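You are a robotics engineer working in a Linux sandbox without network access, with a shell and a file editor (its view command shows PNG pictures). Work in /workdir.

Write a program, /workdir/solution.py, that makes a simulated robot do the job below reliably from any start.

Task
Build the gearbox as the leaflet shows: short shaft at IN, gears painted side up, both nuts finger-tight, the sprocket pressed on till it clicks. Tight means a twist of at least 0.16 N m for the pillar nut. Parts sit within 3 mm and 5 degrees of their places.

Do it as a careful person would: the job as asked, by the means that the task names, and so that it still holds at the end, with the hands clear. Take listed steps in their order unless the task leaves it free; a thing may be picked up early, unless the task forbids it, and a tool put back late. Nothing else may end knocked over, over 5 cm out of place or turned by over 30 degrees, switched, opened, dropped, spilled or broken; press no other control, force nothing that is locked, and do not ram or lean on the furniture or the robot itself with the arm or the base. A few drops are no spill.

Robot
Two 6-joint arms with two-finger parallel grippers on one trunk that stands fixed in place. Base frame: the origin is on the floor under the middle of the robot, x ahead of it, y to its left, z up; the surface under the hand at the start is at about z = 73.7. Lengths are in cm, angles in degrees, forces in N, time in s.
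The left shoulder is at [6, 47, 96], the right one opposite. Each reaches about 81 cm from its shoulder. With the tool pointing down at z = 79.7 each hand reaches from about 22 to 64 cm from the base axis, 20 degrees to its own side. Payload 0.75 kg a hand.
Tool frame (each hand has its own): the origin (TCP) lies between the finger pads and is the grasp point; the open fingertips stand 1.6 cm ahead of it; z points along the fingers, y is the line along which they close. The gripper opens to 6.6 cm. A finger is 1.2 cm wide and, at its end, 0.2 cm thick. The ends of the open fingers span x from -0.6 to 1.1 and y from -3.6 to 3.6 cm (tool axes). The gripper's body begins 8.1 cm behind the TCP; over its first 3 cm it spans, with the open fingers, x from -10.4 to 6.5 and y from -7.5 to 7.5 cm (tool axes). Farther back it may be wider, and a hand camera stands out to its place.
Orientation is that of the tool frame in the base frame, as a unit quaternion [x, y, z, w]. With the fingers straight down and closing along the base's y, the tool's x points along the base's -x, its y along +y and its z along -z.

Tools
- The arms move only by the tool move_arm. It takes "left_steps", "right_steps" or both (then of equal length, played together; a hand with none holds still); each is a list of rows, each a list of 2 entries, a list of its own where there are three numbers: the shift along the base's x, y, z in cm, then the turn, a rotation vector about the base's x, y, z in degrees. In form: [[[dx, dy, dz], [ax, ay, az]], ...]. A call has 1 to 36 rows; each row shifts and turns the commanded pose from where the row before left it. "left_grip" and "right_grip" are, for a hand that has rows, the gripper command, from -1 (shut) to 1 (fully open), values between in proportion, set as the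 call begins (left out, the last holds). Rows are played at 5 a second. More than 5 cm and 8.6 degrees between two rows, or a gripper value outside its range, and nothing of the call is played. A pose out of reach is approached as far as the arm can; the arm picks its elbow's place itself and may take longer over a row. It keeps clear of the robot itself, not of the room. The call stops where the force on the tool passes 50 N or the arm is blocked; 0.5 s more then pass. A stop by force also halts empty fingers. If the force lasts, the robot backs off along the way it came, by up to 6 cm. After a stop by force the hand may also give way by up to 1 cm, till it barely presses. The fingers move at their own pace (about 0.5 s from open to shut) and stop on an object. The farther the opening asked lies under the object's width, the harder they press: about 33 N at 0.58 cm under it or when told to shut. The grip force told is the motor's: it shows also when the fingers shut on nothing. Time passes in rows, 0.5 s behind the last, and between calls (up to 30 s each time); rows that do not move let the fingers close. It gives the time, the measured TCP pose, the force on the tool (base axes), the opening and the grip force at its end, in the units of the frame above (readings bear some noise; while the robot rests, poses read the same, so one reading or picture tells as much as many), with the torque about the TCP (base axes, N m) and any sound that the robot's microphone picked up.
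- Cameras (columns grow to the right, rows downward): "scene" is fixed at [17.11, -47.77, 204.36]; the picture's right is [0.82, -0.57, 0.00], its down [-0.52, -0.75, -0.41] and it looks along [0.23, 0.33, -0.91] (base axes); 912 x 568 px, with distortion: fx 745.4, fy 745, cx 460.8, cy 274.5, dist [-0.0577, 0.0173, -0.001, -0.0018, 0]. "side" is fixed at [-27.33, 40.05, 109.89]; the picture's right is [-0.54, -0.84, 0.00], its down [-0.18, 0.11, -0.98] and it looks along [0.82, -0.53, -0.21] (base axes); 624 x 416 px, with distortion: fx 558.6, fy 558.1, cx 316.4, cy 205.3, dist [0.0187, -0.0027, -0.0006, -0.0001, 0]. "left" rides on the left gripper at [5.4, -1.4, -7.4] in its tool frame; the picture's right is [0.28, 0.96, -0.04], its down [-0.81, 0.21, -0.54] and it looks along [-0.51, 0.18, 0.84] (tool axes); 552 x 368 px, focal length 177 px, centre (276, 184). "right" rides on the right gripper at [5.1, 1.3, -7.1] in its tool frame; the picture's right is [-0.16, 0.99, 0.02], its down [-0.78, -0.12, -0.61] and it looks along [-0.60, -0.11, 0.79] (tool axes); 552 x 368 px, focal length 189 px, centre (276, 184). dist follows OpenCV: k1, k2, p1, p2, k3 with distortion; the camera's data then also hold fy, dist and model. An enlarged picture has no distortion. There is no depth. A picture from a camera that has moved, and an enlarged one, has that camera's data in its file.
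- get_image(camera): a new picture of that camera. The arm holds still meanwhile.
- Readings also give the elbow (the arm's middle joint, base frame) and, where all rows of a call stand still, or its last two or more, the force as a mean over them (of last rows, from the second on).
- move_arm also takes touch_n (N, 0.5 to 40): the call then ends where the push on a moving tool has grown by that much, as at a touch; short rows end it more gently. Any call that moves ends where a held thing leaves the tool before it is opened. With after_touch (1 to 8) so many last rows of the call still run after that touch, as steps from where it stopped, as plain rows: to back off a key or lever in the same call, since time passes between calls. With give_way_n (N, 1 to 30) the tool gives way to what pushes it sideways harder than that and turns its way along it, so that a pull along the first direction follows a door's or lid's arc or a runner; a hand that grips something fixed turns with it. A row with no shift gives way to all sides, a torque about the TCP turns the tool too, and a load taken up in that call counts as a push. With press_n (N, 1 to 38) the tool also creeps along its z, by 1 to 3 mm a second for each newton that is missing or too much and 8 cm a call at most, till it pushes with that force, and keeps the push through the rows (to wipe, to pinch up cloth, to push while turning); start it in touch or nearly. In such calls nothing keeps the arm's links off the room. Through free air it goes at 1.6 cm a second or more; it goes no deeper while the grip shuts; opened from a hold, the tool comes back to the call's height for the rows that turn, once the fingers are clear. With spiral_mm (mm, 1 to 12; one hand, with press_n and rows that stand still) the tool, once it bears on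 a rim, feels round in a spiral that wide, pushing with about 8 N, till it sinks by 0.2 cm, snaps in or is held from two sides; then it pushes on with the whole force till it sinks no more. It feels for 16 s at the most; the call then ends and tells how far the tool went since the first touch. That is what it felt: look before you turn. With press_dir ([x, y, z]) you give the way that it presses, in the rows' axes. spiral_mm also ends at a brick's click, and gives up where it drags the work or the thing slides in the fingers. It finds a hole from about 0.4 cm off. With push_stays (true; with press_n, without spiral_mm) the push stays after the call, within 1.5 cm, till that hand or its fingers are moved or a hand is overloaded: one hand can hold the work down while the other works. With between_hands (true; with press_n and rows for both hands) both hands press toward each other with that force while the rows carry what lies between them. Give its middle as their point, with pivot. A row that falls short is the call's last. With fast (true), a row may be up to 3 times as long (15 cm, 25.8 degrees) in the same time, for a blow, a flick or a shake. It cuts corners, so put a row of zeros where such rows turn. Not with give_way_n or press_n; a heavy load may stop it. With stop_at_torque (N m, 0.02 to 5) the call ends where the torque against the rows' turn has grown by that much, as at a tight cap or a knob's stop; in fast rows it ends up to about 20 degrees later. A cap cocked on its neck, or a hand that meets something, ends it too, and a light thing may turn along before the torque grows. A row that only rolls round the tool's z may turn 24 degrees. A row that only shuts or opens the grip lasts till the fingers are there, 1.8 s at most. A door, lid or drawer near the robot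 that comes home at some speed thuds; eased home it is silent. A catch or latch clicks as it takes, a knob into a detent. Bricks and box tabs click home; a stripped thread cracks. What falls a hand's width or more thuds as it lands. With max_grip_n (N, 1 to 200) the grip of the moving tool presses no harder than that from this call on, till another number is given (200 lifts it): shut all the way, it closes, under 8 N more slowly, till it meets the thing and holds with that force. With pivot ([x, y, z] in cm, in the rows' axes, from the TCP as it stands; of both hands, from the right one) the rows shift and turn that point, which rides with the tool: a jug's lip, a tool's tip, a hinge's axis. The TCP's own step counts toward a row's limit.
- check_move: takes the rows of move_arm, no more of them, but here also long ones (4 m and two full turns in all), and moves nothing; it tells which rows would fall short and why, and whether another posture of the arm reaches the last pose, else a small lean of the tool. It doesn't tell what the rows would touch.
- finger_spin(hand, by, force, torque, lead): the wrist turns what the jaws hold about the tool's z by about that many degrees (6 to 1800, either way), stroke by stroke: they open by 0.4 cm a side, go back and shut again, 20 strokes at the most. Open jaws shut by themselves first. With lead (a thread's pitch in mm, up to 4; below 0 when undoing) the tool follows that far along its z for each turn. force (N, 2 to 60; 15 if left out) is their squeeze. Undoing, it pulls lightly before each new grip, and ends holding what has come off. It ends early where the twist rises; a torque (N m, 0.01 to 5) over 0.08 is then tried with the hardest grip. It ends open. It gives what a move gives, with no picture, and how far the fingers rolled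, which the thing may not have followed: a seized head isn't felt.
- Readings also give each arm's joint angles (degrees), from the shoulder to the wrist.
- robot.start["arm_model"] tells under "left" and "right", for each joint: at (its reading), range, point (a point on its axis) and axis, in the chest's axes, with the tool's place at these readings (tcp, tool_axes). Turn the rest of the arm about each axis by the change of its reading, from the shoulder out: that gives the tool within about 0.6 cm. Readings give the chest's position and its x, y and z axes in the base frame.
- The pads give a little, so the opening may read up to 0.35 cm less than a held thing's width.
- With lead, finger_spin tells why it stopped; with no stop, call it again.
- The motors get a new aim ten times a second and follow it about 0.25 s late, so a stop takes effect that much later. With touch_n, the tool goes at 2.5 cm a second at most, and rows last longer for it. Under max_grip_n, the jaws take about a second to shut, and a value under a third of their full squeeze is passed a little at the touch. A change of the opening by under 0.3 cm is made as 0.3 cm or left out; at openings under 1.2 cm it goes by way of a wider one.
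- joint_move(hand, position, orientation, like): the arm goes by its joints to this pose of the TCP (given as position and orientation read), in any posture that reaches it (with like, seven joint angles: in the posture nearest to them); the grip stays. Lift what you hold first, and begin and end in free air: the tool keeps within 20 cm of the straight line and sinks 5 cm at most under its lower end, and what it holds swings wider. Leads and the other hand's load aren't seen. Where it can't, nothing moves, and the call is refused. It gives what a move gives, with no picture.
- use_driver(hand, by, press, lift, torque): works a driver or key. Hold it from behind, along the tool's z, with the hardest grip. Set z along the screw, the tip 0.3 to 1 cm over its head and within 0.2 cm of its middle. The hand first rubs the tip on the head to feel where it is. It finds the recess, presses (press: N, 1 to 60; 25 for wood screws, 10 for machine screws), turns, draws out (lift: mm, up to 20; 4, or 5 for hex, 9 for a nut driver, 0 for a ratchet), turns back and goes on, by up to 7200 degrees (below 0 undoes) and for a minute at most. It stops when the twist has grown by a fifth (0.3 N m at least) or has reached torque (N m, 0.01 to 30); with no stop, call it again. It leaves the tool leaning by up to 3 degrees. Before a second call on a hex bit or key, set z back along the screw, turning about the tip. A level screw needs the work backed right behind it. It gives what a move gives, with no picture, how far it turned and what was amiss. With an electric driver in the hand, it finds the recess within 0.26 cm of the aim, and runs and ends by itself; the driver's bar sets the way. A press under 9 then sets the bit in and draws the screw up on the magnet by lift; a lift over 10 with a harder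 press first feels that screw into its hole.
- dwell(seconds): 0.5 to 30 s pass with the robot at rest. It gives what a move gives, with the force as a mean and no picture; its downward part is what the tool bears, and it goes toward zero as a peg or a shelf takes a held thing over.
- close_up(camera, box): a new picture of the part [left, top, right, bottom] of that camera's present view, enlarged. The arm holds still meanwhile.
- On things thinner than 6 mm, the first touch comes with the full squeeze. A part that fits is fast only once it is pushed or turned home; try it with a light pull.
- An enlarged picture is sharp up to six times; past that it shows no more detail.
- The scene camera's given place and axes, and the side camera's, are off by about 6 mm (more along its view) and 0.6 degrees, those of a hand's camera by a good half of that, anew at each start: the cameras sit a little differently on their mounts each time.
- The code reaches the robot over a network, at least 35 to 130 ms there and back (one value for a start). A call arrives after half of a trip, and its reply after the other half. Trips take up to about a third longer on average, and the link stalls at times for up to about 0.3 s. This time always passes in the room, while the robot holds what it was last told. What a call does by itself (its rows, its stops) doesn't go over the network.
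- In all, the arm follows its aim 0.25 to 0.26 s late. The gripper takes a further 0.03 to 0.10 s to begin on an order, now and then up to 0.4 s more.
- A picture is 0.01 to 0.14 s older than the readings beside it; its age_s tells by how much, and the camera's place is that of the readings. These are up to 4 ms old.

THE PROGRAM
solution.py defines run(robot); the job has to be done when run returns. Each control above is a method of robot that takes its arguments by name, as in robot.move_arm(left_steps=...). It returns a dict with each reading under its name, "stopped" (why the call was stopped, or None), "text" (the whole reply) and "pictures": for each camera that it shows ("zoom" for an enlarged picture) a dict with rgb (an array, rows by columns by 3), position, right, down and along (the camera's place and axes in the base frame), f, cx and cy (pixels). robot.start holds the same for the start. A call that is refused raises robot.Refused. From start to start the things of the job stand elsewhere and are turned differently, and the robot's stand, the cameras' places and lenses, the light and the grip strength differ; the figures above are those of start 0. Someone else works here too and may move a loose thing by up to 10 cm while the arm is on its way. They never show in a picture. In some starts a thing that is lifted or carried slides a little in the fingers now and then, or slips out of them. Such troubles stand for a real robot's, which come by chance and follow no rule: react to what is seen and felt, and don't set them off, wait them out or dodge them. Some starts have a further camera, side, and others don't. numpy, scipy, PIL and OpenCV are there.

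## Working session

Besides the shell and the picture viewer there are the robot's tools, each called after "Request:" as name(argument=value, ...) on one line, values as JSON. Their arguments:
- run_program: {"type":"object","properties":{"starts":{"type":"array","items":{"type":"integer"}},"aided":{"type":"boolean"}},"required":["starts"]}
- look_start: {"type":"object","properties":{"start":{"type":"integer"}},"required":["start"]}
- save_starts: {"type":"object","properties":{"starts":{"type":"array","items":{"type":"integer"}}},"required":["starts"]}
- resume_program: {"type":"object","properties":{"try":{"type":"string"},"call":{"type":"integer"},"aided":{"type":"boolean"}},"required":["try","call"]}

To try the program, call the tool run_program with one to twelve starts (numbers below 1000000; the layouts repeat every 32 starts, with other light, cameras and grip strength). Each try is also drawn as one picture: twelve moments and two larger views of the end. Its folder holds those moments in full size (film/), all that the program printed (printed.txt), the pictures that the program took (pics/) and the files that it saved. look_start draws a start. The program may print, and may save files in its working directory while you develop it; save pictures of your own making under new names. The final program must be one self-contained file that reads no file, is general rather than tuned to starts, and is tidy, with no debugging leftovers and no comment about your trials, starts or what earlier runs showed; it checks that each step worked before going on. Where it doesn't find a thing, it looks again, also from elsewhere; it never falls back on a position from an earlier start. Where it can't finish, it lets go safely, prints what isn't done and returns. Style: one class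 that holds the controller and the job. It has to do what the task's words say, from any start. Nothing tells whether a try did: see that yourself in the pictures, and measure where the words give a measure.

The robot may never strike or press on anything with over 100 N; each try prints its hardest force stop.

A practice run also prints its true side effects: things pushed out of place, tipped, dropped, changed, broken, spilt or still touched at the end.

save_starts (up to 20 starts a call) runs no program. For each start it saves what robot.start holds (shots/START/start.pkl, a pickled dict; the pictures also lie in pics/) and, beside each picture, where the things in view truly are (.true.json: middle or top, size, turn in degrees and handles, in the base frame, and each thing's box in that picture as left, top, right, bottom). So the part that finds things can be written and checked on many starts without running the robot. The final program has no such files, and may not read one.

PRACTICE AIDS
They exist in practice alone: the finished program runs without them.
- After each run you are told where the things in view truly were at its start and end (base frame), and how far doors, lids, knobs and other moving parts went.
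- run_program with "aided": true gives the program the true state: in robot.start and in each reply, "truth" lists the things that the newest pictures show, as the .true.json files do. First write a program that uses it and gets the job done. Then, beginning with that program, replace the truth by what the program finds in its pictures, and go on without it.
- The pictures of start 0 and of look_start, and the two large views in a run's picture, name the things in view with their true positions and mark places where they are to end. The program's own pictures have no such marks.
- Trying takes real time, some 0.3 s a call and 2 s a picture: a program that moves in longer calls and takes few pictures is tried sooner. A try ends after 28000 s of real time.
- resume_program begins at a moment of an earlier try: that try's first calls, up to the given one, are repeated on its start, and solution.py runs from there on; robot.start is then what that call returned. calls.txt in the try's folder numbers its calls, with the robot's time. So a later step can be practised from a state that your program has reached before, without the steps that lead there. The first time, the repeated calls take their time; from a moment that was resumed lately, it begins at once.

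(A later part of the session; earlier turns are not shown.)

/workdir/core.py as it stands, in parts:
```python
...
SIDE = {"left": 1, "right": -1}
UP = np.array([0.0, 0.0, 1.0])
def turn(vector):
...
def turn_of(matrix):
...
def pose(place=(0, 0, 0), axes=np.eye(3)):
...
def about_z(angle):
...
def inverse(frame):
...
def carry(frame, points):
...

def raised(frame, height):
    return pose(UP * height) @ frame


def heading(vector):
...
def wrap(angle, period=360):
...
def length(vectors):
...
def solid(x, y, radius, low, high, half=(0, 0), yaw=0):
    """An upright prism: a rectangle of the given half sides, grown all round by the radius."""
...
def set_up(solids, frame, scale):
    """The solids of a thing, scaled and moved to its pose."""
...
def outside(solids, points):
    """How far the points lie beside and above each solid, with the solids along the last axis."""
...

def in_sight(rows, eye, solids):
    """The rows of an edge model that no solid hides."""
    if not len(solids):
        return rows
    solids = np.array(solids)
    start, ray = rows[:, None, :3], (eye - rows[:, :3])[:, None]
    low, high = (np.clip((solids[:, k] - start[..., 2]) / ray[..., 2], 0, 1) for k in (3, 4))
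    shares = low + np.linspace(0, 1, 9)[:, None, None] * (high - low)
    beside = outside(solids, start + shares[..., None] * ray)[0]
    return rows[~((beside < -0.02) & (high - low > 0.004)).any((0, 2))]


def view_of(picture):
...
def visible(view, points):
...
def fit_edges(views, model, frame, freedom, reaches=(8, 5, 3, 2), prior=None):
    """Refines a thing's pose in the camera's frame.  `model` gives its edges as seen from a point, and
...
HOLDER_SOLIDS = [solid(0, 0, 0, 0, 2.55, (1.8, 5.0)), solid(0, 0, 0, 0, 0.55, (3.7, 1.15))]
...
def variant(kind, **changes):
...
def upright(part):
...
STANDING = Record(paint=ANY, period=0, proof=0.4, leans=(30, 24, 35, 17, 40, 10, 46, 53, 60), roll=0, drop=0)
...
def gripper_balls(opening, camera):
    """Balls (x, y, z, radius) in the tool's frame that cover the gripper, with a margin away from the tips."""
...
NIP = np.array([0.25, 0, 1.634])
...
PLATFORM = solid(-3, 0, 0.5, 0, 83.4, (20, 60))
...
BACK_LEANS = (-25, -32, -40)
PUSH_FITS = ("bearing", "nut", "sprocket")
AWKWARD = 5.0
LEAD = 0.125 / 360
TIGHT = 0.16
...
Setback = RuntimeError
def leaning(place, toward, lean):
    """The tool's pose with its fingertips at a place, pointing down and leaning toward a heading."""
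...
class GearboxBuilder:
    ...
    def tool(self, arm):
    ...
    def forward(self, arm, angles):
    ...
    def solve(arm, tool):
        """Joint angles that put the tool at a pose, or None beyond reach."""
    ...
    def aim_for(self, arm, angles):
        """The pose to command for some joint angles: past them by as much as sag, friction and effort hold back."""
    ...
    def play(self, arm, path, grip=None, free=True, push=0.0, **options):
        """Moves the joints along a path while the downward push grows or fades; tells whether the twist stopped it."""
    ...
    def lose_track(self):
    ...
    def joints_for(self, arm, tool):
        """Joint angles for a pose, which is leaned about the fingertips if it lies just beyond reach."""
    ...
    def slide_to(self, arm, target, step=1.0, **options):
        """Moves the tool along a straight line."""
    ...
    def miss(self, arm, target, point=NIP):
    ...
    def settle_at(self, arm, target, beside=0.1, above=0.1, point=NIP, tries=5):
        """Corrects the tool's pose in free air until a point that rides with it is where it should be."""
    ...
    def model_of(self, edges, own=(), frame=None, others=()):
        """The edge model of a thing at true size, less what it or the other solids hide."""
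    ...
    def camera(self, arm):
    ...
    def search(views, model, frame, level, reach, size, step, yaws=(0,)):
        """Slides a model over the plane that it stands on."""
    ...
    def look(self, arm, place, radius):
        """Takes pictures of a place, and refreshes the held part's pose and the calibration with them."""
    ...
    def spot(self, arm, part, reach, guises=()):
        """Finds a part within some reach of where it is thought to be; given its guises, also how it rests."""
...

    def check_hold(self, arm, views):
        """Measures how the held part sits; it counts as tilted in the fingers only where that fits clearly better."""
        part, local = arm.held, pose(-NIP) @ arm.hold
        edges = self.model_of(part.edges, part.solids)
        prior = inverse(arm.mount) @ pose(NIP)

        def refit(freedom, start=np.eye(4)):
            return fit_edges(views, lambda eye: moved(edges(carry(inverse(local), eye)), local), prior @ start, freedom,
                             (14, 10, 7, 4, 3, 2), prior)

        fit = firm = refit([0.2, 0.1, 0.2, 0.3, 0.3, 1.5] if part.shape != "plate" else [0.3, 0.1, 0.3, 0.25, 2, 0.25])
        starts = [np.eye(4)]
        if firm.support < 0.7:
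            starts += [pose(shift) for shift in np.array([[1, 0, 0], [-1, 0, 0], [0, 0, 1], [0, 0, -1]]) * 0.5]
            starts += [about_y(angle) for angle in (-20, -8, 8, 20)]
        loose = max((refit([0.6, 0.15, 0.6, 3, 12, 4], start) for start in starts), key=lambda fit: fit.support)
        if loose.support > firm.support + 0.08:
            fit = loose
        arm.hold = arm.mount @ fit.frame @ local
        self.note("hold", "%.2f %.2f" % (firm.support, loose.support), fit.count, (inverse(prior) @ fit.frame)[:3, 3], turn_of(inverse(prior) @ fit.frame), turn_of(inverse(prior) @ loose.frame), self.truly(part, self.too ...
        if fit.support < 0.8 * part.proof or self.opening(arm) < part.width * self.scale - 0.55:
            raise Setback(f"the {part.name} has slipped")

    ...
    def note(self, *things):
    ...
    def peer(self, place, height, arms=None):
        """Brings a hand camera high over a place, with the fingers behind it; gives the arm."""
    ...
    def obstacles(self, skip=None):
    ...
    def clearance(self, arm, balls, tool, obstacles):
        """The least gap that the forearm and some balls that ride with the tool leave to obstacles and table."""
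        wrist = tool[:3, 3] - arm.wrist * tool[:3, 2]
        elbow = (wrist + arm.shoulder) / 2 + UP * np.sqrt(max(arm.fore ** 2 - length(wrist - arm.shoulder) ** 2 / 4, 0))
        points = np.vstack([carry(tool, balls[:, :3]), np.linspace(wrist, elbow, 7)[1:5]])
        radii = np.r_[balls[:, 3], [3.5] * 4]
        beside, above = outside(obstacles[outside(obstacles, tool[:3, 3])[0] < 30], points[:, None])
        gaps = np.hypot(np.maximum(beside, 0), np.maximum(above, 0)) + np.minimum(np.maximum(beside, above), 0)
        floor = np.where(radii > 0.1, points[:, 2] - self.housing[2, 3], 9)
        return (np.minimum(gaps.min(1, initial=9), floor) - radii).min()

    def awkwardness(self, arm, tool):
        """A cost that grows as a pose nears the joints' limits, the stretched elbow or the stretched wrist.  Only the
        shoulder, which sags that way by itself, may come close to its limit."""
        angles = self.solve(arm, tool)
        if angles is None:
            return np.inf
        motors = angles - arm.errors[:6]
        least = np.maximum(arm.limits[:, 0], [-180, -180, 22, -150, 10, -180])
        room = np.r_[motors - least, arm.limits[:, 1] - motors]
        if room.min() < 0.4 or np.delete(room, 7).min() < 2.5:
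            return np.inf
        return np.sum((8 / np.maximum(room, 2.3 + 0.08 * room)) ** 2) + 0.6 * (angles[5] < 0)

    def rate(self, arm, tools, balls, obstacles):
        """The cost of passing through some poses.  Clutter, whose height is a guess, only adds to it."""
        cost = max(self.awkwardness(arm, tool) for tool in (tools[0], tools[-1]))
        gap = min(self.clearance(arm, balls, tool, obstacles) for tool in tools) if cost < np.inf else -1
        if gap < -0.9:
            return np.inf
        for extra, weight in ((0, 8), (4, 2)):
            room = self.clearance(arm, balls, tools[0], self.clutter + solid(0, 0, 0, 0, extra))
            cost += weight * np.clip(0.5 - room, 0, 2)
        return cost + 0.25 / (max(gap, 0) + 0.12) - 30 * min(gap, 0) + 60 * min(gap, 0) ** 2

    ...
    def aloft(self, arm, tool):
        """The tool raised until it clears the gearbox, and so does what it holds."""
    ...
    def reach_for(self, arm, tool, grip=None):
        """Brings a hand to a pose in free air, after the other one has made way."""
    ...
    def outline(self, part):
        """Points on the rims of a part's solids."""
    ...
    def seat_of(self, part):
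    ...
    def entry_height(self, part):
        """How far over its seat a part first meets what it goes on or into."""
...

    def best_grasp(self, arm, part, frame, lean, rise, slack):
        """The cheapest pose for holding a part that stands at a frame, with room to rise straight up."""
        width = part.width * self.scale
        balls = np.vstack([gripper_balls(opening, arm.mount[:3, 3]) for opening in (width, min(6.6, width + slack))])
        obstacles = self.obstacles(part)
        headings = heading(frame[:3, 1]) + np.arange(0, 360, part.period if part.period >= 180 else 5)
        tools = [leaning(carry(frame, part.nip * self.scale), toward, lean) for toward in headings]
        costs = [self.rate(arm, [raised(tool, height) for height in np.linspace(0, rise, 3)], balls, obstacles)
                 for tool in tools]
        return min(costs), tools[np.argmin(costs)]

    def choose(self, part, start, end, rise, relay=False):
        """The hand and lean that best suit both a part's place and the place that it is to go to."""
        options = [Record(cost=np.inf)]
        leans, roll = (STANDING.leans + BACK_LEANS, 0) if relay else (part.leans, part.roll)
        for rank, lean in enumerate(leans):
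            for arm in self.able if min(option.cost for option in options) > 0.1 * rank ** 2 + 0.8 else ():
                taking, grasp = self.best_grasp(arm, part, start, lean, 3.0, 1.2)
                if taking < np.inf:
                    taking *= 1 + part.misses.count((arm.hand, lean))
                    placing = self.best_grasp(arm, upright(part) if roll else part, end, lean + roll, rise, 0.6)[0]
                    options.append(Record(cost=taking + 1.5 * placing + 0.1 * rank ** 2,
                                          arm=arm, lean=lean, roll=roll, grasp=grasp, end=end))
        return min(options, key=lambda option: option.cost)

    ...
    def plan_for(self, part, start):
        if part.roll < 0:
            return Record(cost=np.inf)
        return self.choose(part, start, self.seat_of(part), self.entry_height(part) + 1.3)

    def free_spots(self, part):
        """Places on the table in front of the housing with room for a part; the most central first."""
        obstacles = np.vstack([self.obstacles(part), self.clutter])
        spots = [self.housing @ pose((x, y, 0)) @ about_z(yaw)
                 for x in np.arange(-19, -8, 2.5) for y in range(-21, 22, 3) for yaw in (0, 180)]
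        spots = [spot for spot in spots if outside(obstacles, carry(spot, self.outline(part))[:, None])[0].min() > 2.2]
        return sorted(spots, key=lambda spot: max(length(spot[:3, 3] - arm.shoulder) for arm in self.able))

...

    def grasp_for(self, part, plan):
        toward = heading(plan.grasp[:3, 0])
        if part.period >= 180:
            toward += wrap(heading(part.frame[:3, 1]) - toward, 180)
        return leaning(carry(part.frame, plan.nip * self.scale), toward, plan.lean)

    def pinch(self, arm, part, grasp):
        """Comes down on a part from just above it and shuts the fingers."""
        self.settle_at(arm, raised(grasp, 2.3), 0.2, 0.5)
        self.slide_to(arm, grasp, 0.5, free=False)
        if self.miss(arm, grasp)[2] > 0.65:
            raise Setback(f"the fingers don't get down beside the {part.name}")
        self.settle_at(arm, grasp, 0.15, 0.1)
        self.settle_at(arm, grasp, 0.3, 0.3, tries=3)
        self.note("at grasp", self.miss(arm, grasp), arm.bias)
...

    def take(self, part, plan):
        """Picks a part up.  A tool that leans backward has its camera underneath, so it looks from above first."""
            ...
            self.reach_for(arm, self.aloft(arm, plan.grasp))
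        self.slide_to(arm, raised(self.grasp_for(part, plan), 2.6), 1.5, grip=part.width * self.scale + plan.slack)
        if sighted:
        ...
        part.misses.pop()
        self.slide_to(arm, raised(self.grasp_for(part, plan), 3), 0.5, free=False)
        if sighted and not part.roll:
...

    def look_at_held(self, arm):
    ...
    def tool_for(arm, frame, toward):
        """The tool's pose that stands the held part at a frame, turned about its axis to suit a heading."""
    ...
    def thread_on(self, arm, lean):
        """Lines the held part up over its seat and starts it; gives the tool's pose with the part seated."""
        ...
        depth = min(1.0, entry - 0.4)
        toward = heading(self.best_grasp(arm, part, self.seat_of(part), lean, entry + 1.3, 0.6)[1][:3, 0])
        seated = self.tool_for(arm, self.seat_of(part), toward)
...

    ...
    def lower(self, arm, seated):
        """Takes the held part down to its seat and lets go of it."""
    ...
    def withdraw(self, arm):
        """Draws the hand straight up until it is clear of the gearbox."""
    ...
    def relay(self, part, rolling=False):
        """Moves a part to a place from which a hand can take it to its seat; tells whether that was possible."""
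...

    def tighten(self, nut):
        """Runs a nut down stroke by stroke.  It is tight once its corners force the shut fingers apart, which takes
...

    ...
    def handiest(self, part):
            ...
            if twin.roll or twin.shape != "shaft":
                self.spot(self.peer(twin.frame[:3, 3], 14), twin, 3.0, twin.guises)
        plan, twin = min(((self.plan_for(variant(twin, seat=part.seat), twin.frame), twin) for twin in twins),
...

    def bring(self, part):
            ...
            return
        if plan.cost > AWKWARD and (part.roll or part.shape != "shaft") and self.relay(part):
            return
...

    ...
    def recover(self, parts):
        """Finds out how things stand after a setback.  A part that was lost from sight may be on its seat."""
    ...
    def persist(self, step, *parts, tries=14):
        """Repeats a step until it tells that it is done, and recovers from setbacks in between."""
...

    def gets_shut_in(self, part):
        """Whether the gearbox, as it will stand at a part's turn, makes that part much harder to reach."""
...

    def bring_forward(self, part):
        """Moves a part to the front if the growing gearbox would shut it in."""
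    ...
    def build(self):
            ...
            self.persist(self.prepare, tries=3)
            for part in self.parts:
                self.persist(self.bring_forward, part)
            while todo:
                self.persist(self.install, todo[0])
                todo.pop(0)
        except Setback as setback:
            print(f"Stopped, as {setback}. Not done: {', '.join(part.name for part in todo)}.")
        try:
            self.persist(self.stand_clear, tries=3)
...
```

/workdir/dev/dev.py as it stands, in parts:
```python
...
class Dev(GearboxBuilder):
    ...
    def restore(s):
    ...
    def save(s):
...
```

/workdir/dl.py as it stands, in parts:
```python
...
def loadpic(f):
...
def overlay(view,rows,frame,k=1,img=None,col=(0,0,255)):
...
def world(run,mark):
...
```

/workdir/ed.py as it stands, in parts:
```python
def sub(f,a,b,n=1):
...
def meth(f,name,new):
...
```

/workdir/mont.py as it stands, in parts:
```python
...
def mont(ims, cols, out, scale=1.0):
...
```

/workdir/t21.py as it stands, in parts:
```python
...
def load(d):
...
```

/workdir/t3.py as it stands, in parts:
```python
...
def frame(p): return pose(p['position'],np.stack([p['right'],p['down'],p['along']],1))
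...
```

```bash
cd /workdir && cat > t46.py <<'E'
import dl,core,numpy as np,pickle,re
from core import *
P=solid(-3,0,0,0,83,(20,60))[None]
for hand,h,lean,z,C,t in pickle.load(open('runs/033_start29/plat.pkl','rb')):
    m=re.search(r'\(row (\d+): ([^;]*); short by (\S+) cm',t)
    if not m or 'body' not in m[2]: print(hand,h,lean,z,m and m[2]); continue
    T=pose((-(int(m[1])-1)*.5+float(m[3]),0,z-88))@C; B=gripper_balls(5.2,(5.4,-1.4*SIDE[hand],-7.4))
    p=carry(T,B[:,:3]); b,u=outside(P,p[:,None]); gap=(np.hypot(np.maximum(b,0),np.maximum(u,0))+np.minimum(np.maximum(b,u),0))[:,0]-B[:,3]; i=gap.argmin()
    print(hand,h,lean,z,carry(T,NIP).round(1),round(gap[i],2),B[i],p[i].round(1))
E
python3 t46.py
```

```text
left -105 35 74 [24.  13.9 74.3] 0.39 [ 1.25  6.5  -9.2   1.7 ] [19.1 21.4 83.2]
left -105 35 77 [23.  13.9 77.3] 0.5 [ 1.6  4.6 -4.8  1.6] [19.1 18.1 82.9]
left -90 30 74 [25.6 13.7 74.5] 0.17 [ 1.25  6.5  -9.2   1.7 ] [18.7 19.1 83.7]
left -90 30 77 [24.7 13.7 77.5] 1.16 [-1.25  6.5  -9.2   1.7 ] [18.4 21.3 85.5]
left -90 10 74 [25.8 13.5 74.3] 0.61 [ 1.25  6.5  -9.2   1.7 ] [18.7 15.3 84.6]
left -90 10 77 [23.6 13.5 77.3] -0.02 [ 1.6  4.6 -4.8  1.6] [18.5 14.  83.5]
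left -120 20 74 [23.1 13.9 74.1] 0.58 [ 1.25  6.5  -9.2   1.7 ] [18.9 20.1 84.3]
left -120 20 77 [22.5 13.9 77.1] 0.39 [ 1.6  4.6 -4.8  1.6] [19.  17.5 83.3]
left -60 30 74 [28.5 13.2 75.1] 0.34 [-1.25  6.5  -9.2   1.7 ] [19.  17.  82.7]
left -60 30 77 joint 4 at its end (1 is at the shoulder)
left -30 30 74 [32.2 12.6 75. ] -0.37 [-10.8   1.2 -12.3   1.7] [18.3 22.2 80.7]
left -30 30 77 [32.2 12.6 78. ] -0.18 [-10.8   1.2 -12.3   1.7] [18.3 22.2 83.7]
left 0 10 74 [31.1 13.3 74.8] 0.11 [-10.1   1.2 -10.9   1.7] [18.  13.9 84.5]
left 0 10 77 [23.1 13.3 77.8] 0.43 [-1.6  4.6 -4.8  1.6] [19.   9.1 83.4]
left 0 -25 74 None
left 0 -25 77 None
left 90 -30 74 [25.9 13.9 74.7] 0.45 [ 0.  -6.5 -9.2  1.7] [19.1 19.9 83.5]
left 90 -30 77 [23.5 13.9 77.7] -0.07 [-1.6 -4.6 -4.8  1.6] [18.4 16.1 83.7]
right 90 30 74 [ 25.3 -13.7  74.6] 0.25 [-1.25 -6.5  -9.2   1.7 ] [ 18.9 -20.   83.5]
right 90 30 77 [ 23.1 -13.7  77.6] -0.13 [-1.6 -4.6 -4.8  1.6] [ 18.5 -18.2  82.5]
right 60 20 74 [ 27.7 -13.7  75.6] 0.2 [-10.1  -1.2 -10.9   1.7] [ 18.8 -24.8  83.6]
right 60 20 77 joint 6 at its end (1 is at the shoulder)
right 0 0 74 [ 21.1 -14.   74.8] 0.33 [-1.6  4.6 -4.8  1.6] [ 18.9 -18.4  81.2]
right 0 0 77 [ 20.6 -14.   77.8] 0.28 [-1.6  4.6 -4.8  1.6] [ 18.4 -18.4  84.2]
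```

```bash
cd /workdir && cat > t44.py <<'E'
import dl,core,numpy as np,sys,time,pickle
from core import *
L=pickle.load(open('tmp/layouts.pkl','rb'))
for s in (29,12,26,30,0,1,2,3,4,5,6,7):
  r,g=dl.world(*L[s]); o=[]
  for arm in g.arms:
    balls=gripper_balls(5,arm.mount[:3,3])
    t=leaning((24.2,-5*arm.side,73.6),-105*arm.side,40); a=g.solve(arm,t); arm.slack=np.sign(a-g.solve(arm,raised(t,1))); c=g.aim_for(arm,a)
    o+=[g.clearance(arm,balls,x,PLATFORM[None]) for x in (t,c)]
  print(s,np.round(o,2))
E
python3 t44.py
```

```text
29 [ 0.33 -0.49  0.33  0.73]
12 [0.33 0.3  0.33 0.2 ]
26 [0.33 1.41 0.33 1.08]
30 [0.33 0.47 0.33 0.2 ]
0 [ 0.33 -0.59  0.33  0.31]
1 [0.18 0.26 0.18 0.62]
2 [0.33 1.78 0.33 0.69]
3 [0.33 1.82 0.33 0.9 ]
4 [0.   0.43 0.   0.19]
5 [0.33 0.77 0.33 1.07]
6 [-0.35  0.25 -0.35  0.06]
7 [-0.06  0.01 -0.06  0.45]
```

```bash
cd /workdir && cat ed.py; grep -n "self.note" src/50_plan.py src/60_hand.py src/70_job.py | cut -c1-170
```

```text
def sub(f,a,b,n=1):
    import glob; f=glob.glob('/workdir/src/'+f+'*')[0] if f[0].isdigit() else f
    s=open(f).read(); assert a in s,(f,a); open(f,'w').write(s.replace(a,b) if n==0 else s.replace(a,b,n))
def meth(f,name,new):
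    "replace a whole method or function"
    import glob,re; f=glob.glob('/workdir/src/'+f+'*')[0]; s=open(f).read()
    m=re.search(r'^( *)(@staticmethod\n *)?def '+name+r'\(',s,re.M); assert m,name
    e=re.compile(r'\n\n+(?= {0,%d}\S)'%len(m.group(1))).search(s,m.end()); end=e.start() if e else len(s.rstrip('\n'))
    open(f,'w').write(s[:m.start()]+new.strip('\n')+s[end:] if new.strip() else s[:m.start()]+s[end:].lstrip('\n'))
src/50_plan.py:70:        self.note("travel", arm.hand, len(routes), "%.1f" % max(route[0] for route in routes))
src/50_plan.py:140:        self.note("refine", plan.cost, plan.lean, plan.nip, plan.slack)
src/60_hand.py:17:        self.note("at grasp", self.miss(arm, grasp), arm.bias)
src/60_hand.py:19:        self.note("gripped", self.opening(arm), "%.2f" % (part.width * self.scale))
src/60_hand.py:80:            self.note("lined", self.miss(arm, raised(seated, entry), arm.hold[:3, 3]), turn_of(self.tool(arm) @ inverse(seated)))
src/60_hand.py:83:                self.note("stuck", self.miss(arm, raised(seated, entry), arm.hold[:3, 3]))
src/60_hand.py:85:            self.note("entered", self.miss(arm, raised(seated, entry), arm.hold[:3, 3]), self.truly(part, self.tool(arm) @ arm.hold))
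src/60_hand.py:109:            self.note("push", push, self.miss(arm, seated, arm.hold[:3, 3]), self.state[arm.hand + "_contact_force"], self.opening(arm), self.truly(par
src/60_hand.py:112:        self.note("down", self.miss(arm, seated, arm.hold[:3, 3]))
src/60_hand.py:157:            self.note("relay", part.name, plan.arm.hand, plan.lean, plan.roll, "%.1f" % plan.cost, plan.end[:3, 3])
src/60_hand.py:168:        self.note("strokes", arm.hand, plan.lean, plan.span, gap)
src/60_hand.py:187:            self.note("stroke", "%.2f" % gap, self.miss(arm, stance(angle, gap)), self.opening(arm), self.truly(nut, self.seat_of(nut)))
src/60_hand.py:197:                self.note("swung", "%.0f" % angle, stopped, self.miss(arm, stance(angle, gap)), self.opening(arm), self.state[arm.hand + "_wrist_torque
src/70_job.py:43:        self.note("=====", part.name, plan.arm.hand, plan.lean, "%.1f" % plan.cost)
src/70_job.py:129:                self.note("SETBACK", mishap, None if isinstance(mishap, Setback) else __import__("traceback").format_exc())
```

```bash
cd /workdir && python3 - <<'E'
from ed import *
sub('20','''def raised(frame, height):
    return pose(UP * height) @ frame''','''def raised(frame, height, axis=UP):
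    return pose(axis * height) @ frame''')
sub('45','''    def check_hold(self, arm, views):''','''    def spot_in_socket(self, arm, shaft):
        """Finds how a shaft that has slipped stands in its socket, in whose mouth it may have jammed at a slant."""
        views = self.look(arm, carry(shaft.socket, UP * 6), 6)
        socket, model = inverse(self.camera(arm)) @ shaft.socket, self.model_of(shaft.edges, shaft.solids)
        guesses = [socket] + [socket @ pose(UP * 2.1, turn(slant)) @ pose(-UP * 0.65)
                              for slant in np.mgrid[-40:41:5, -40:41:5, :1].reshape(3, -1).T if length(slant) < 42]
        fit = max((fit_edges(views[1:], model, guess, [0.15, 0.15, 0.4, 3, 3, 0.001], (12, 8, 5, 3, 2))
                   for guess in guesses), key=lambda fit: fit.support * fit.count)
        self.note("in socket", fit.support, fit.count, turn_of(inverse(socket) @ fit.frame), (inverse(socket) @ fit.frame)[:3, 3])
        if fit.support < shaft.proof + 0.1:
            self.misleading.append(shaft.socket)
            raise Setback(f"the {shaft.name} is not in its socket")
        if length(turn_of(inverse(socket) @ fit.frame)) > 4 or (inverse(socket) @ fit.frame)[2, 3] > 0.7:
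            shaft.frame = self.camera(arm) @ fit.frame

    def check_hold(self, arm, views):''')
E
python3 build.py full; cat > t47.py <<'E'
import dl,core,numpy as np,time,cv2,glob
from core import *
r,g=dl.world('032_start30','prep'); ims=[]
fs=sorted(glob.glob('runs/030_start30/pics/*.png'),key=lambda f:int(f.split('/')[-1].split('_')[0]))
arm=g.arms[0]; sh=g.parts[1]; H=sh.socket@pose((0,2.8*g.scale,-.42*g.scale)); done=[]
for a,b in zip(fs,fs[1:]):
    if 'left' not in a or 'zoom' not in b: continue
    views=[view_of(dl.loadpic(f)) for f in (a,b)]; C=views[0].frame
    if not visible(views[1],carry(inverse(C),sh.socket[None,:3,3])).all() or views[1].focal[0]<400 or any(length((C-d)[:3,3])<1 for d in done): continue
    done.append(C)
    m=g.model_of(holder_edges,HOLDER_SOLIDS); f=g.search(views,m,inverse(C)@H,2.5,3,6,.1,range(-8,9,2))[0].frame; f=fit_edges(views,m,f,[1,1,1,3,3,3],(6,4,3,2)).frame
    cam=H@inverse(f); g.camera=lambda arm:cam; g.look=lambda *a:views
    for s in g.parts[:2]:
        s.frame=s.socket; t=time.time()
        try: g.spot_in_socket(arm,s); print(a[-12:],s.name,carry(s.frame,UP*s.height*g.scale/2)-carry(s.socket,UP*s.height*g.scale/2),round(time.time()-t))
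        except Setback as e: print(a[-12:],e)
    F=inverse(cam)@sh.frame; ims.append(dl.overlay(views[1],g.model_of(sh.edges,sh.solids)(inverse(F)[:3,3]),F))
dl.mont(ims[:6],3,'tmp/a.png',.8)
E
python3 t47.py
```

```text
in socket 0.71900826446281 121 [-0.84  0.72 -0.03] [ 0.01 -0.03  1.35]
081_left.png short shaft [0.06 0.03 1.35] 3
in socket 0.9043478260869565 115 [-0.05  0.01 -0.  ] [-0.01 -0.04 -0.05]
081_left.png long shaft [0. 0. 0.] 3
in socket 0.2072072072072072 111 [26.2  24.63 -0.36] [-0.4   0.34  1.43]
113_left.png the short shaft is not in its socket
in socket 0.9824561403508771 114 [-0.26  0.14  0.  ] [-0.01 -0.01  0.05]
113_left.png long shaft [0. 0. 0.] 2
in socket 0.27710843373493976 83 [34.83  3.8  -0.38] [0.11 0.38 1.54]
117_left.png the short shaft is not in its socket
in socket 0.8584070796460177 113 [-0.54 -0.05  0.  ] [-0.   -0.02  0.13]
117_left.png long shaft [0. 0. 0.] 2
in socket 0.28431372549019607 102 [17.01  6.31  0.1 ] [-0.14  0.19  1.47]
245_left.png the short shaft is not in its socket
in socket 0.8407079646017699 113 [ 5.79 27.46 -0.33] [-0.22  0.02  1.51]
245_left.png long shaft [ 1.91 -0.44  0.96] 3
```

View /workdir/tmp/a.png

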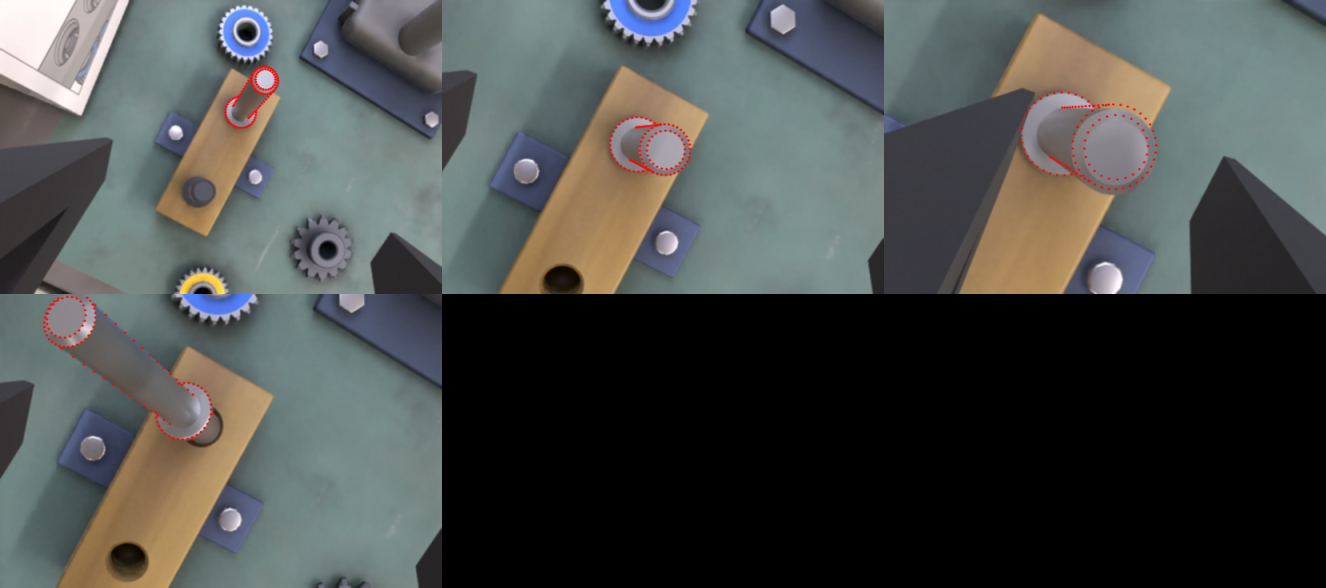

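```bash
cd /workdir && python3 - <<'E'
from ed import *
sub('45',''' > 4 or (inverse(socket) @ fit.frame)[2, 3] > 0.7:''',''' > 4:''')
sub('45','''carry(shaft.socket, UP * 6), 6)''','''carry(shaft.socket, UP * 7), 6.5)''')
sub('50','''        headings = heading(frame[:3, 1]) + np.arange(0, 360, part.period if part.period >= 180 else 5)
        tools = [leaning(carry(frame, part.nip * self.scale), toward, lean) for toward in headings]
''','''        headings = np.arange(90, 450, part.period if part.period >= 180 else 5)
        tools = [frame @ leaning(part.nip * self.scale, toward, lean) for toward in headings]
''')
meth('60','grasp_for','''
    def grasp_for(self, part, plan, height=0.0):
        """The planned grasp, moved to where the part was last seen and some way up the part's axis."""
        toward = heading((inverse(part.frame) @ plan.grasp)[:3, 0])
        if part.period >= 180:
            toward += wrap(90 - toward, 180)
        return part.frame @ leaning(plan.nip * self.scale + UP * height, toward, plan.lean)
''')
sub('60','self.settle_at(arm, raised(grasp, 2.3), 0.2, 0.5)','self.settle_at(arm, pose(2.3 * part.frame[:3, 2]) @ grasp, 0.2, 0.5)')
sub('20','''def raised(frame, height, axis=UP):
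    return pose(axis * height) @ frame''','''def raised(frame, height):
    return pose(UP * height) @ frame''')
sub('60','raised(self.grasp_for(part, plan), 2.6)','self.grasp_for(part, plan, 2.6)')
sub('60','raised(self.grasp_for(part, plan), 3)','self.grasp_for(part, plan, 3)')
sub('20' if 'def in_sight' in open('src/20_math.py').read() else '25','''def in_sight(rows, eye, solids):''','''def distance_to(solids, points):
    """Each point's distance to the nearest solid; below zero inside one."""
    beside, above = outside(solids, points[:, None])
    gaps = np.hypot(np.maximum(beside, 0), np.maximum(above, 0)) + np.minimum(np.maximum(beside, above), 0)
    return gaps.min(1, initial=9)


def in_sight(rows, eye, solids):''')
sub('50','''        beside, above = outside(obstacles[outside(obstacles, tool[:3, 3])[0] < 30], points[:, None])
        gaps = np.hypot(np.maximum(beside, 0), np.maximum(above, 0)) + np.minimum(np.maximum(beside, above), 0)
''','''        gaps = distance_to(obstacles[outside(obstacles, tool[:3, 3])[0] < 30], points)
''')
sub('50','np.minimum(gaps.min(1, initial=9), floor)','np.minimum(gaps, floor)')
sub('50','''    def rate(self, arm, tools, balls, obstacles):''','''    def barred(self, arm, balls, tool):
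        """Whether the arm, which goes by its motors' readings, would stop short of a pose to spare its platform."""
        believed = self.forward(arm, self.solve(arm, tool) - arm.errors[:6])
        return (distance_to([PLATFORM], carry(believed, balls[:, :3])) - balls[:, 3]).min() < 0.1

    def rate(self, arm, tools, balls, obstacles):''')
sub('50','''        if gap < -0.9:
''','''        if gap < -0.9 or self.barred(arm, balls, tools[0]):
''')
E
python3 build.py full; cat > t48.py <<'E'
import dl,core,numpy as np,sys,time,pickle
from core import *
L=pickle.load(open('tmp/layouts.pkl','rb'))
for s in sorted(L)[int(sys.argv[1])::2]:
  r,g=dl.world(*L[s]); o=[]; t=time.time()
  for i,p in enumerate(g.parts):
    if i<2 or p.frame is None: continue
    c=g.choose(p,p.frame,p.frame,3.0,relay=True)
    if c.cost>6: o.append('%s %.0f %s'%(p.name,c.cost,p.frame[:2,3].round()))
  print(s,o,round(time.time()-t),flush=True)
E
python3 t48.py 0 & python3 t48.py 1; wait
```

```text
1 [] 11
0 ['small red gear 15 [55. 10.]'] 20
3 [] 19
2 [] 21
5 [] 12
4 [] 9
7 [] 18
6 [] 14
9 [] 13
8 [] 18
11 [] 18
10 ['small yellow gear 13 [57. 10.]'] 16
13 [] 11
15 ['large yellow gear 19 [57. -3.]'] 11
12 [] 21
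17 ['small red gear 8 [59. -0.]'] 11
14 [] 15
16 [] 19
19 ['nut 23 [ 55. -28.]'] 37
18 [] 21
29 ['plate 32 [24. -5.]'] 18
26 ['nut inf [62. -4.]'] 13
30 ['bearing 7 [56.  2.]'] 21
```

```bash
cd /workdir && python3 - <<'E'
from ed import *
import re
meth('50','best_grasp','''
    def best_grasp(self, arm, part, frame, lean, shift, slack):
        """The cheapest pose for holding a part that stands at a frame, with room for a shift from there."""
        width = part.width * self.scale
        balls = np.vstack([gripper_balls(opening, arm.mount[:3, 3]) for opening in (width, min(6.6, width + slack))])
        obstacles = self.obstacles(part)
        headings = np.arange(90, 450, part.period if part.period >= 180 else 5)
        tools = [frame @ leaning(part.nip * self.scale, toward, lean) for toward in headings]
        costs = [self.rate(arm, [pose(share * shift) @ tool for share in (0, 0.5, 1)], balls, obstacles)
                 for tool in tools]
        return min(costs), tools[np.argmin(costs)]
''')
for f in ('50','60','70'):
    sub(f,', 3.0, ',', LIFT, ',0)
sub('70',', 3.0)',', LIFT)',0)
sub('70','twin, LIFT, twin.guises','twin, 3.0, twin.guises')
sub('50','start, end, rise, relay','start, end, shift, relay'); sub('50','lean + roll, rise, 0.6','lean + roll, shift, 0.6')
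sub('50','self.entry_height(part) + 1.3)','UP * (self.entry_height(part) + 1.3))')
sub('60','lean, entry + 1.3, 0.6','lean, UP * (entry + 1.3), 0.6')
sub('40','AWKWARD = 5.0\n','AWKWARD, HOPELESS = 5.0, 25.0\nLIFT = 3 * UP\n')
sub('50','''    def free_spots(self, part):''','''    def hardship(self, part, frame):
        """The cost of picking a part up at a pose, with the gearbox as it will stand at that part's turn."""
        earlier = self.parts[:[each is part for each in self.parts].index(True)]
        fixtures = self.fixtures
        self.fixtures = fixtures + [set_up(each.solids, self.seat_of(each), self.scale) for each in earlier]
        cost, self.fixtures = self.choose(part, frame, frame, LIFT, relay=True).cost, fixtures
        return cost

    def ways_out(self, part):
        """Yields each free direction in which a part can slide to a handy place, and the distance to that place."""
        obstacles, rim = self.obstacles(part), carry(part.frame, self.outline(part))
        for toward in range(0, 360, 90 if part.period >= 180 else 15):
            way = (part.frame @ about_z(toward))[:3, 0]
            for distance in range(2, 17, 2):
                if distance_to(obstacles, rim + (distance + 1) * way).min() < 0.1:
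                    break
                if self.hardship(part, pose(distance * way) @ part.frame) < 1.5 * AWKWARD:
                    yield way, distance + 1
                    break

    def plan_raking(self, part, rods):
        """How best to push a part to a handy place: with the shut fingertips, or else with the foot of a rod."""
        tips, plans = variant(part, width=0.2, nip=UP * -0.1, period=0), [Record(cost=np.inf)]
        for way, distance in self.ways_out(part):
            radius = (self.outline(part) @ part.frame[:3, :3].T @ way).max() + 0.6
            start = pose(0.6 * UP - (radius + 0.9) * way) @ part.frame
            for rod in (tips, *rods) if distance_to(self.obstacles(part), start[None, :3, 3])[0] > 0.7 else ():
                plan = self.choose(rod, start if rod is tips else rod.frame, start, (distance + 1) * way, rod is tips)
                plans.append(variant(plan, cost=plan.cost + 0.5 * distance + 6 * (rod is not tips),
                                     rod=None if rod is tips else rod, way=way, distance=distance, radius=radius))
        return min(plans, key=lambda plan: plan.cost)

    def free_spots(self, part):''')
E
grep -n "LIFT\| 3\.0" src/[567]*.py | cut -c1-150; python3 build.py full; cat > t48.py <<'E'
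import dl,core,numpy as np,sys,time,pickle
from core import *
L=pickle.load(open('tmp/layouts.pkl','rb')); L[14]=('026_start14','p0'); L[7]=('023_start7','p0')
for s in sorted(L)[int(sys.argv[1])::2]:
  r,g=dl.world(*L[s]); t=time.time()
  near=[p for p in g.parts[2:] if p.frame is not None and (length((p.frame-g.housing)[:2,3])<20 or p.frame[0,3]<30 or s==19)]
  c0=[g.choose(p,p.frame,p.frame,LIFT,relay=True).cost for p in near]
  for q in g.parts[:2]: q.frame,q.stage=g.seat_of(q),'fitted'
  for p,c in zip(near,c0):
    h=g.hardship(p,p.frame)
    if h>8:
      print(s,p.name,(inverse(g.housing)@p.frame)[:2,3].round(),'%.0f %.0f %.0f'%(c,g.choose(p,p.frame,p.frame,LIFT,relay=True).cost,h),flush=True)
    if h>20:
      t=time.time(); a=g.plan_raking(p,g.parts[1:2]); print('   rake',round(a.cost,1),a.cost<np.inf and (a.arm.hand,a.lean,a.rod and a.rod.name,a.way,a.distance),round(time.time()-t),flush=True)
E
python3 t48.py 0 > tmp/o0 2>&1 & python3 t48.py 1; wait; cat tmp/o0
```

```text
src/50_plan.py:122:                taking, grasp = self.best_grasp(arm, part, start, lean, LIFT, 1.2)
src/50_plan.py:138:            cost, grasp = self.best_grasp(plan.arm, variant(part, nip=part.nip + offset), part.frame, lean, LIFT, slack)
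src/50_plan.py:156:        cost, self.fixtures = self.choose(part, frame, frame, LIFT, relay=True).cost, fixtures
src/60_hand.py:141:        tool = self.tool_for(arm, spot, heading(self.best_grasp(arm, arm.held, spot, lean, LIFT, 0.6)[1][:3, 0]))
src/60_hand.py:153:                plan = self.choose(part, part.frame, raised(spot, part.drop * rolling), LIFT, relay=not rolling)
src/70_job.py:26:                self.spot(self.peer(twin.frame[:3, 3], 14), twin, 3.0, twin.guises)
src/70_job.py:50:        plan = self.choose(part, part.frame, part.frame, LIFT)
src/70_job.py:62:        plan = self.choose(straddle, part.frame, part.frame, LIFT)
src/70_job.py:160:        excess = self.choose(part, part.frame, part.frame, LIFT, relay=True).cost - 2 * AWKWARD
src/70_job.py:162:        return excess > 0 and excess > self.choose(part, part.frame, part.frame, LIFT, relay=True).cost
13 sprocket [8. 3.] 3 3 8
15 large yellow gear [10.  7.] 19 26 26
   rake 10.0 ('right', 30, 'long shaft', array([ 0.53, -0.85, -0.  ]), 5) 48
17 small red gear [  5. -13.] 8 8 8
19 nut [  2. -24.] 23 23 23
Still running in the background as job /tmp/bash_jobs.1000/f824a5da24bb (pid 10225).
```

```bash
cd /workdir && sleep 120; cat /tmp/bash_jobs.1000/f824a5da24bb/stdout | tail -n +16; echo; cat tmp/o0
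```

```text
4 sprocket [ 9. -2.] 3 4 13
14 nut [7. 4.] 105 178 inf
   rake inf False 47
26 nut [ 8. -4.] inf inf inf
   rake 13.6 ('right', 40, 'long shaft', array([ 0.16, -0.99,  0.  ]), 7) 38
```

```bash
cd /workdir && kill -- -$(cat /tmp/bash_jobs.1000/f824a5da24bb/pid) 2>/dev/null; python3 - <<'E'
from ed import *
meth('50','rate','''
    def rate(self, arm, tools, balls, obstacles, bound=np.inf):
        """The cost of passing through some poses, if it is under a bound.  Clutter, whose height is a guess, only
        adds to it."""
        awkwardness = cost = max(self.awkwardness(arm, tool) for tool in (tools[0], tools[-1]))
        for tool in tools:
            gap = self.clearance(arm, balls, tool, obstacles) if cost < bound else -1
            cost = max(cost, awkwardness + 0.25 / (max(gap, 0) + 0.12) - 30 * min(gap, 0) + 60 * min(gap, 0) ** 2)
            if gap < -0.9 or cost >= bound or self.barred(arm, balls, tool):
                return np.inf
        for extra, weight in ((0, 8), (4, 2)):
            room = self.clearance(arm, balls, tools[0], self.clutter + solid(0, 0, 0, 0, extra))
            cost += weight * np.clip(0.5 - room, 0, 2)
        return cost
''')
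sub('50','''        believed = self.forward(arm, self.solve(arm, tool) - arm.errors[:6])
        return (''','''        angles = self.solve(arm, tool)
        believed = tool if angles is None else self.forward(arm, angles - arm.errors[:6])
        return (''')
meth('50','best_grasp','''
    def best_grasp(self, arm, part, frame, lean, shift, slack, bound=np.inf):
        """The cost and pose of the best grip on a part that stands at a frame, with room for a shift from there."""
        width = part.width * self.scale
        balls = np.vstack([gripper_balls(opening, arm.mount[:3, 3]) for opening in (width, min(6.6, width + slack))])
        obstacles = self.obstacles(part)
        headings = np.arange(90, 450, part.period if part.period >= 180 else 5)
        tools = [frame @ leaning(part.nip * self.scale, toward, lean) for toward in headings]
        costs = np.full(len(tools), np.inf)
        for ease, index in sorted((self.awkwardness(arm, tool), index) for index, tool in enumerate(tools)):
            if ease < min(bound, *costs):
                poses = [pose(share * shift) @ tools[index] for share in (0, 0.5, 1)]
                costs[index] = self.rate(arm, poses, balls, obstacles, min(bound, *costs))
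        return costs.min(), tools[costs.argmin()]
''')
meth('50','hardship','''
    def hardship(self, part, frame, foreseen=True):
        """The least cost of picking a part up at a pose, if foreseen with the gearbox as it will stand by then."""
        earlier = self.parts[:[each is part for each in self.parts].index(True) * foreseen]
        fixtures, cost = self.fixtures, HOPELESS
        self.fixtures = fixtures + [set_up(each.solids, self.seat_of(each), self.scale) for each in earlier]
        for lean in STANDING.leans + BACK_LEANS:
            for arm in self.able if cost > 1.5 else ():
                cost = min(cost, self.best_grasp(arm, part, frame, lean, LIFT, 1.2, cost)[0])
        self.fixtures = fixtures
        return cost
''')
sub('40','5.0, 25.0','5.0, 10.0')
E
python3 build.py full; cat > t49.py <<'E'
import dl,core,numpy as np,sys,time,pickle
from core import *
r,g=dl.world(sys.argv[1],sys.argv[2]); t=time.time()
for q in g.parts[:2]: q.frame,q.stage=g.seat_of(q),'fitted'
print([(p.name,*(inverse(g.housing)@p.frame)[:2,3].round(1).tolist()) for p in g.parts[2:] if (inverse(g.housing)@p.frame)[0,3]>0])
p=max(g.parts[11:13],key=lambda p:p.frame[0,3])
for x in (11,9,7.3):
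    print(x,*['%2.0f'%g.hardship(p,g.housing@pose((x,y,0))) for y in range(16,-17,-2)])
print(time.time()-t)
E
python3 t49.py 026_start14 p0 > tmp/o0 2>&1 & python3 t49.py 032_start26 prep; wait; cat tmp/o0
```

```text
[('small red gear', 2.1, -21.8), ('large red gear', 6.1, -27.4), ('small blue gear', 2.7, 26.1), ('nut', 7.8, -3.9)]
11  4  3  1  1  3 10 10 10 10 10 10 10 10 10  3  2  1
9 10 10  3  1  1 10 10 10 10 10 10 10 10  3  1  1  1
7.3 10 10 10  2  2 10 10 10 10 10 10 10 10  3  1  1  1
15.908093929290771
[('large yellow gear', 3.2, -26.2), ('small yellow gear', 9.1, -8.6), ('bearing', 10.6, -31.4), ('nut', 6.6, 3.5)]
11  3  2  2  5 10 10 10 10 10 10 10  8 10 10  1  1  1
9 10 10 10  3  6 10 10 10 10 10 10  8 10  8  1  1  1
7.3 10 10 10  2 10 10 10 10 10 10 10  9 10  2  1  0  1
17.080130100250244
```

```bash
cd /workdir && python3 - <<'E'
from ed import *
sub('40','5.0, 10.0','5.0, 11.0')
meth('50','choose','''
    def choose(self, part, start, end, shift=LIFT, relay=False):
        """The hand and lean that best suit both a part's place and the place that it is to go to."""
        options = [Record(cost=np.inf)]
        leans, roll = (STANDING.leans + BACK_LEANS, 0) if relay else (part.leans, part.roll)
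        for rank, lean in enumerate(leans):
            for arm in self.able if min(option.cost for option in options) > 0.1 * rank ** 2 + 0.8 else ():
                taking, grasp = self.best_grasp(arm, part, start, lean, LIFT, 1.2)
                if taking < np.inf:
                    taking *= 1 + part.misses.count((arm.hand, lean))
                    placing, tool = self.best_grasp(arm, upright(part) if roll else part, end, lean + roll, shift, 0.6)
                    options.append(Record(cost=taking + 1.5 * placing + 0.1 * rank ** 2, arm=arm, lean=lean, roll=roll,
                                          grasp=grasp, end=end, arrival=tool))
        return min(options, key=lambda option: option.cost)
''')
sub('60',', LIFT, relay=not rolling',', relay=not rolling'); sub('70',', LIFT)',')',0)
meth('50','ways_out','''
    def ways_out(self, part, obstacles):
        """Yields each free direction in which a part can slide to a handy place, with its distance and cost."""
        rim = carry(part.frame, self.outline(part))
        for toward in range(0, 360, 90 if part.period >= 180 else 15):
            way = (part.frame @ about_z(toward))[:3, 0]
            for distance in np.arange(2, 17, 1.5):
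                if distance_to(obstacles, rim + distance * way).min() < -0.15:
                    break
                cost = self.hardship(part, pose(distance * way) @ part.frame)
                if cost < AWKWARD:
                    yield way, distance, 2 * cost + 0.5 * distance
                if cost < 1.5:
                    break
''')
meth('50','plan_raking','''
    def plan_raking(self, part, rods):
        """How best to push a part to a handy place: with the shut fingertips, or else with the foot of a rod."""
        tips, plans = variant(part, width=0.2, nip=UP * -0.1, period=0), [Record(cost=np.inf)]
        obstacles = np.vstack([self.obstacles(part), self.clutter])
        for way, distance, cost in sorted(self.ways_out(part, obstacles), key=lambda option: option[2]):
            radius = (self.outline(part) @ part.frame[:3, :3].T @ way).max() + 0.6
            start = pose(0.6 * UP - (radius + RUN_UP) * way) @ part.frame
            for rod, effort in [(tips, cost)] + [(rod, cost + 6) for rod in rods]:
                if distance_to(obstacles, start[None, :3, 3])[0] > 0.6 and effort < min(plan.cost for plan in plans):
                    plan = self.choose(rod, start if rod is tips else rod.frame, start, distance * way, rod is tips)
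                    plans.append(variant(plan, cost=plan.cost + effort, rod=None if rod is tips else rod,
                                         way=way, distance=distance, radius=radius))
        return min(plans, key=lambda plan: plan.cost)
''')
sub('40','LIFT = 3 * UP\n','LIFT = 3 * UP\nRUN_UP = 0.9\n')
sub('60','''    def tighten(self, nut):''','''    def rake(self, part, *rods):
        """Pushes a part out of a tight place; tells whether that was possible.  Behind a round part the pusher swings
        from side to side, so that the part can't slip past it."""
        self.spot(self.peer(part.frame[:3, 3], 14), part, 2.0)
        plan = self.plan_raking(part, rods)
        if plan.cost == np.inf:
            return False
        self.note("rake", part.name, plan.arm.hand, plan.lean, plan.rod and plan.rod.name, plan.way, plan.distance, plan.cost, part.frame[:3, 3])
        arm, tool, sway = plan.arm, plan.arrival, 0 if part.period >= 180 else 55
        if plan.rod:
            plan.rod.socket = plan.rod.frame
            self.take(plan.rod, plan)
        self.reach_for(arm, self.aloft(arm, tool), grip=0)
        if plan.rod:
            self.look_at_held(arm)
            tool = self.tool_for(arm, plan.end, heading(tool[:3, 0]))
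        self.slide_to(arm, raised(tool, 2), 1.5)
        self.settle_at(arm, raised(tool, 2), 0.15, 0.4)
        self.slide_to(arm, tool, 0.3, free=False)
        self.note("raking", self.miss(arm, tool))
        spoke = plan.radius * plan.way
        shifts = [advance * plan.way + spoke - turn([0, 0, sway * np.sin(8 * advance)]) @ spoke
                  for advance in np.arange(0, RUN_UP + plan.distance, 0.04 if sway else 0.2)]
        shifts += [shifts[-1] - back * plan.way for back in (0.3, 0.6)]
        self.play(arm, [self.joints_for(arm, pose(shift) @ tool) for shift in shifts], free=False)
        self.note("raked", self.miss(arm, pose(shifts[-1]) @ tool))
        part.frame = pose(plan.distance * plan.way) @ part.frame
        self.withdraw(arm)
        if plan.rod:
            self.lower(arm, self.thread_on(arm, plan.lean))
            self.persist(self.install, plan.rod)
        self.spot(self.peer(part.frame[:3, 3], 14), part, 3.0, part.guises[:1])
        return True

    def tighten(self, nut):''')
meth('70','gets_shut_in','')
meth('70','bring_forward','''
    def bring_forward(self, part, rod):
        """Moves a part that is shut in, or will be as the gearbox grows; tells whether nothing more can be done."""
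        if rod.stage == "loose":
            self.persist(self.install, rod)
        if part.frame is None or len(part.misses) > 5:
            return True
        now, later = (self.hardship(part, part.frame, foreseen) for foreseen in (False, True))
        if now >= HOPELESS:
            part.misses.append(None)
            if self.rake(part, rod):
                return False
        if later >= min(now + 4, HOPELESS):
            self.relay(part)
        part.misses.clear()
        return True
''')
sub('70','''            for part in self.parts:
                self.persist(self.bring_forward, part)
            while todo:
                self.persist(self.install, todo[0])
                todo.pop(0)
''','''            while todo:
                self.persist(self.install, todo[0])
                done = todo.pop(0)
                for part in todo if done.name == "long shaft" else ():
                    self.persist(self.bring_forward, part, done)
''')
sub('70','''        if plan.cost > AWKWARD and (part.roll or''','''        stuck = len(part.misses) > 2 or plan.cost > HOPELESS and self.hardship(part, part.frame) >= HOPELESS
        if stuck and (part.roll or part.shape != "shaft"):
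            part.misses.clear()
            if self.rake(part):
                return
        if plan.cost > AWKWARD and (part.roll or''')
sub('70','''                self.spot(self.peer(twin.frame[:3, 3], 14), twin, 3.0, twin.guises)
''','''                self.spot(self.peer(twin.frame[:3, 3], 14), twin, 3.0, twin.guises)
            else:
                self.spot_in_socket(self.peer(twin.socket[:3, 3], 15), twin)
''')
E
python3 build.py full; cat > t48.py <<'E'
import dl,core,numpy as np,sys,time,pickle
from core import *
L=pickle.load(open('tmp/layouts.pkl','rb')); L[14]=('026_start14','p0'); L[7]=('023_start7','p0')
for s in sorted(L)[int(sys.argv[1])::2]:
  r,g=dl.world(*L[s]); t=time.time()
  for q in g.parts[:2]: q.frame,q.stage=g.seat_of(q),'fitted'
  for p in g.parts[2:]:
    if p.frame is None: continue
    h=g.hardship(p,p.frame)
    if h>4:
      print(s,p.name,(inverse(g.housing)@p.frame)[:2,3].round(),'%.0f %.0f'%(g.hardship(p,p.frame,False),h),round(time.time()-t),flush=True)
    if h>9:
      t=time.time(); a=g.plan_raking(p,g.parts[1:2]); print('   rake',round(a.cost,1),a.cost<np.inf and (a.arm.hand,a.lean,a.rod and a.rod.name,a.way,a.distance),round(time.time()-t),flush=True)
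E
timeout 500 python3 t48.py 0 > tmp/o0 2>&1 & timeout 500 python3 t48.py 1; wait; cat tmp/o0
```

```text
15 large yellow gear [10.  7.] 7 7 1
19 nut [  2. -24.] 9 9 14
29 plate [-19.   3.] 11 11 2
   rake 2.7 ('right', 30, None, array([ 0.97, -0.26, -0.  ]), np.float64(2.0)) 0
14 nut [7. 4.] 11 11 2
   rake 25.3 ('left', 46, 'long shaft', array([-0.2 , -0.98, -0.  ]), np.float64(14.0)) 32
26 nut [ 8. -4.] 11 11 1
   rake 16.9 ('right', 40, 'long shaft', array([ 0.16, -0.99,  0.  ]), np.float64(6.5)) 29
```

```bash
cd /workdir && python3 - <<'E'
from ed import *
sub('70','''        if stuck and (part.roll or part.shape != "shaft"):
            part.misses.clear()
            if self.rake(part):
                return
        if plan.cost > AWKWARD and (part.roll or part.shape != "shaft") and self.relay(part):
            return
''','''        if part.roll or part.shape != "shaft":
            if stuck and self.rake(part):
                part.misses.clear()
                return
            if plan.cost > AWKWARD and self.relay(part):
                return
''')
sub('60','part.guises[:1])','part.guises)')
E
cat > dev/cock1.py <<'E'
def run(robot):
    x=Dev(robot)
    try:
        x.restore(); x.lose_track(); x.busy=x.arms[0]; a,b=x.parts[:2]; a.frame,a.stage=x.seat_of(a),'fitted'; b.frame=None
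        x.recover([b]); x.persist(x.install,b,tries=4)
    except Exception: traceback.print_exc()
    x.save()
E
python3 build.py cock1 032_start30 prep
```

```text
resume /workdir/runs/032_start30 call 68
```

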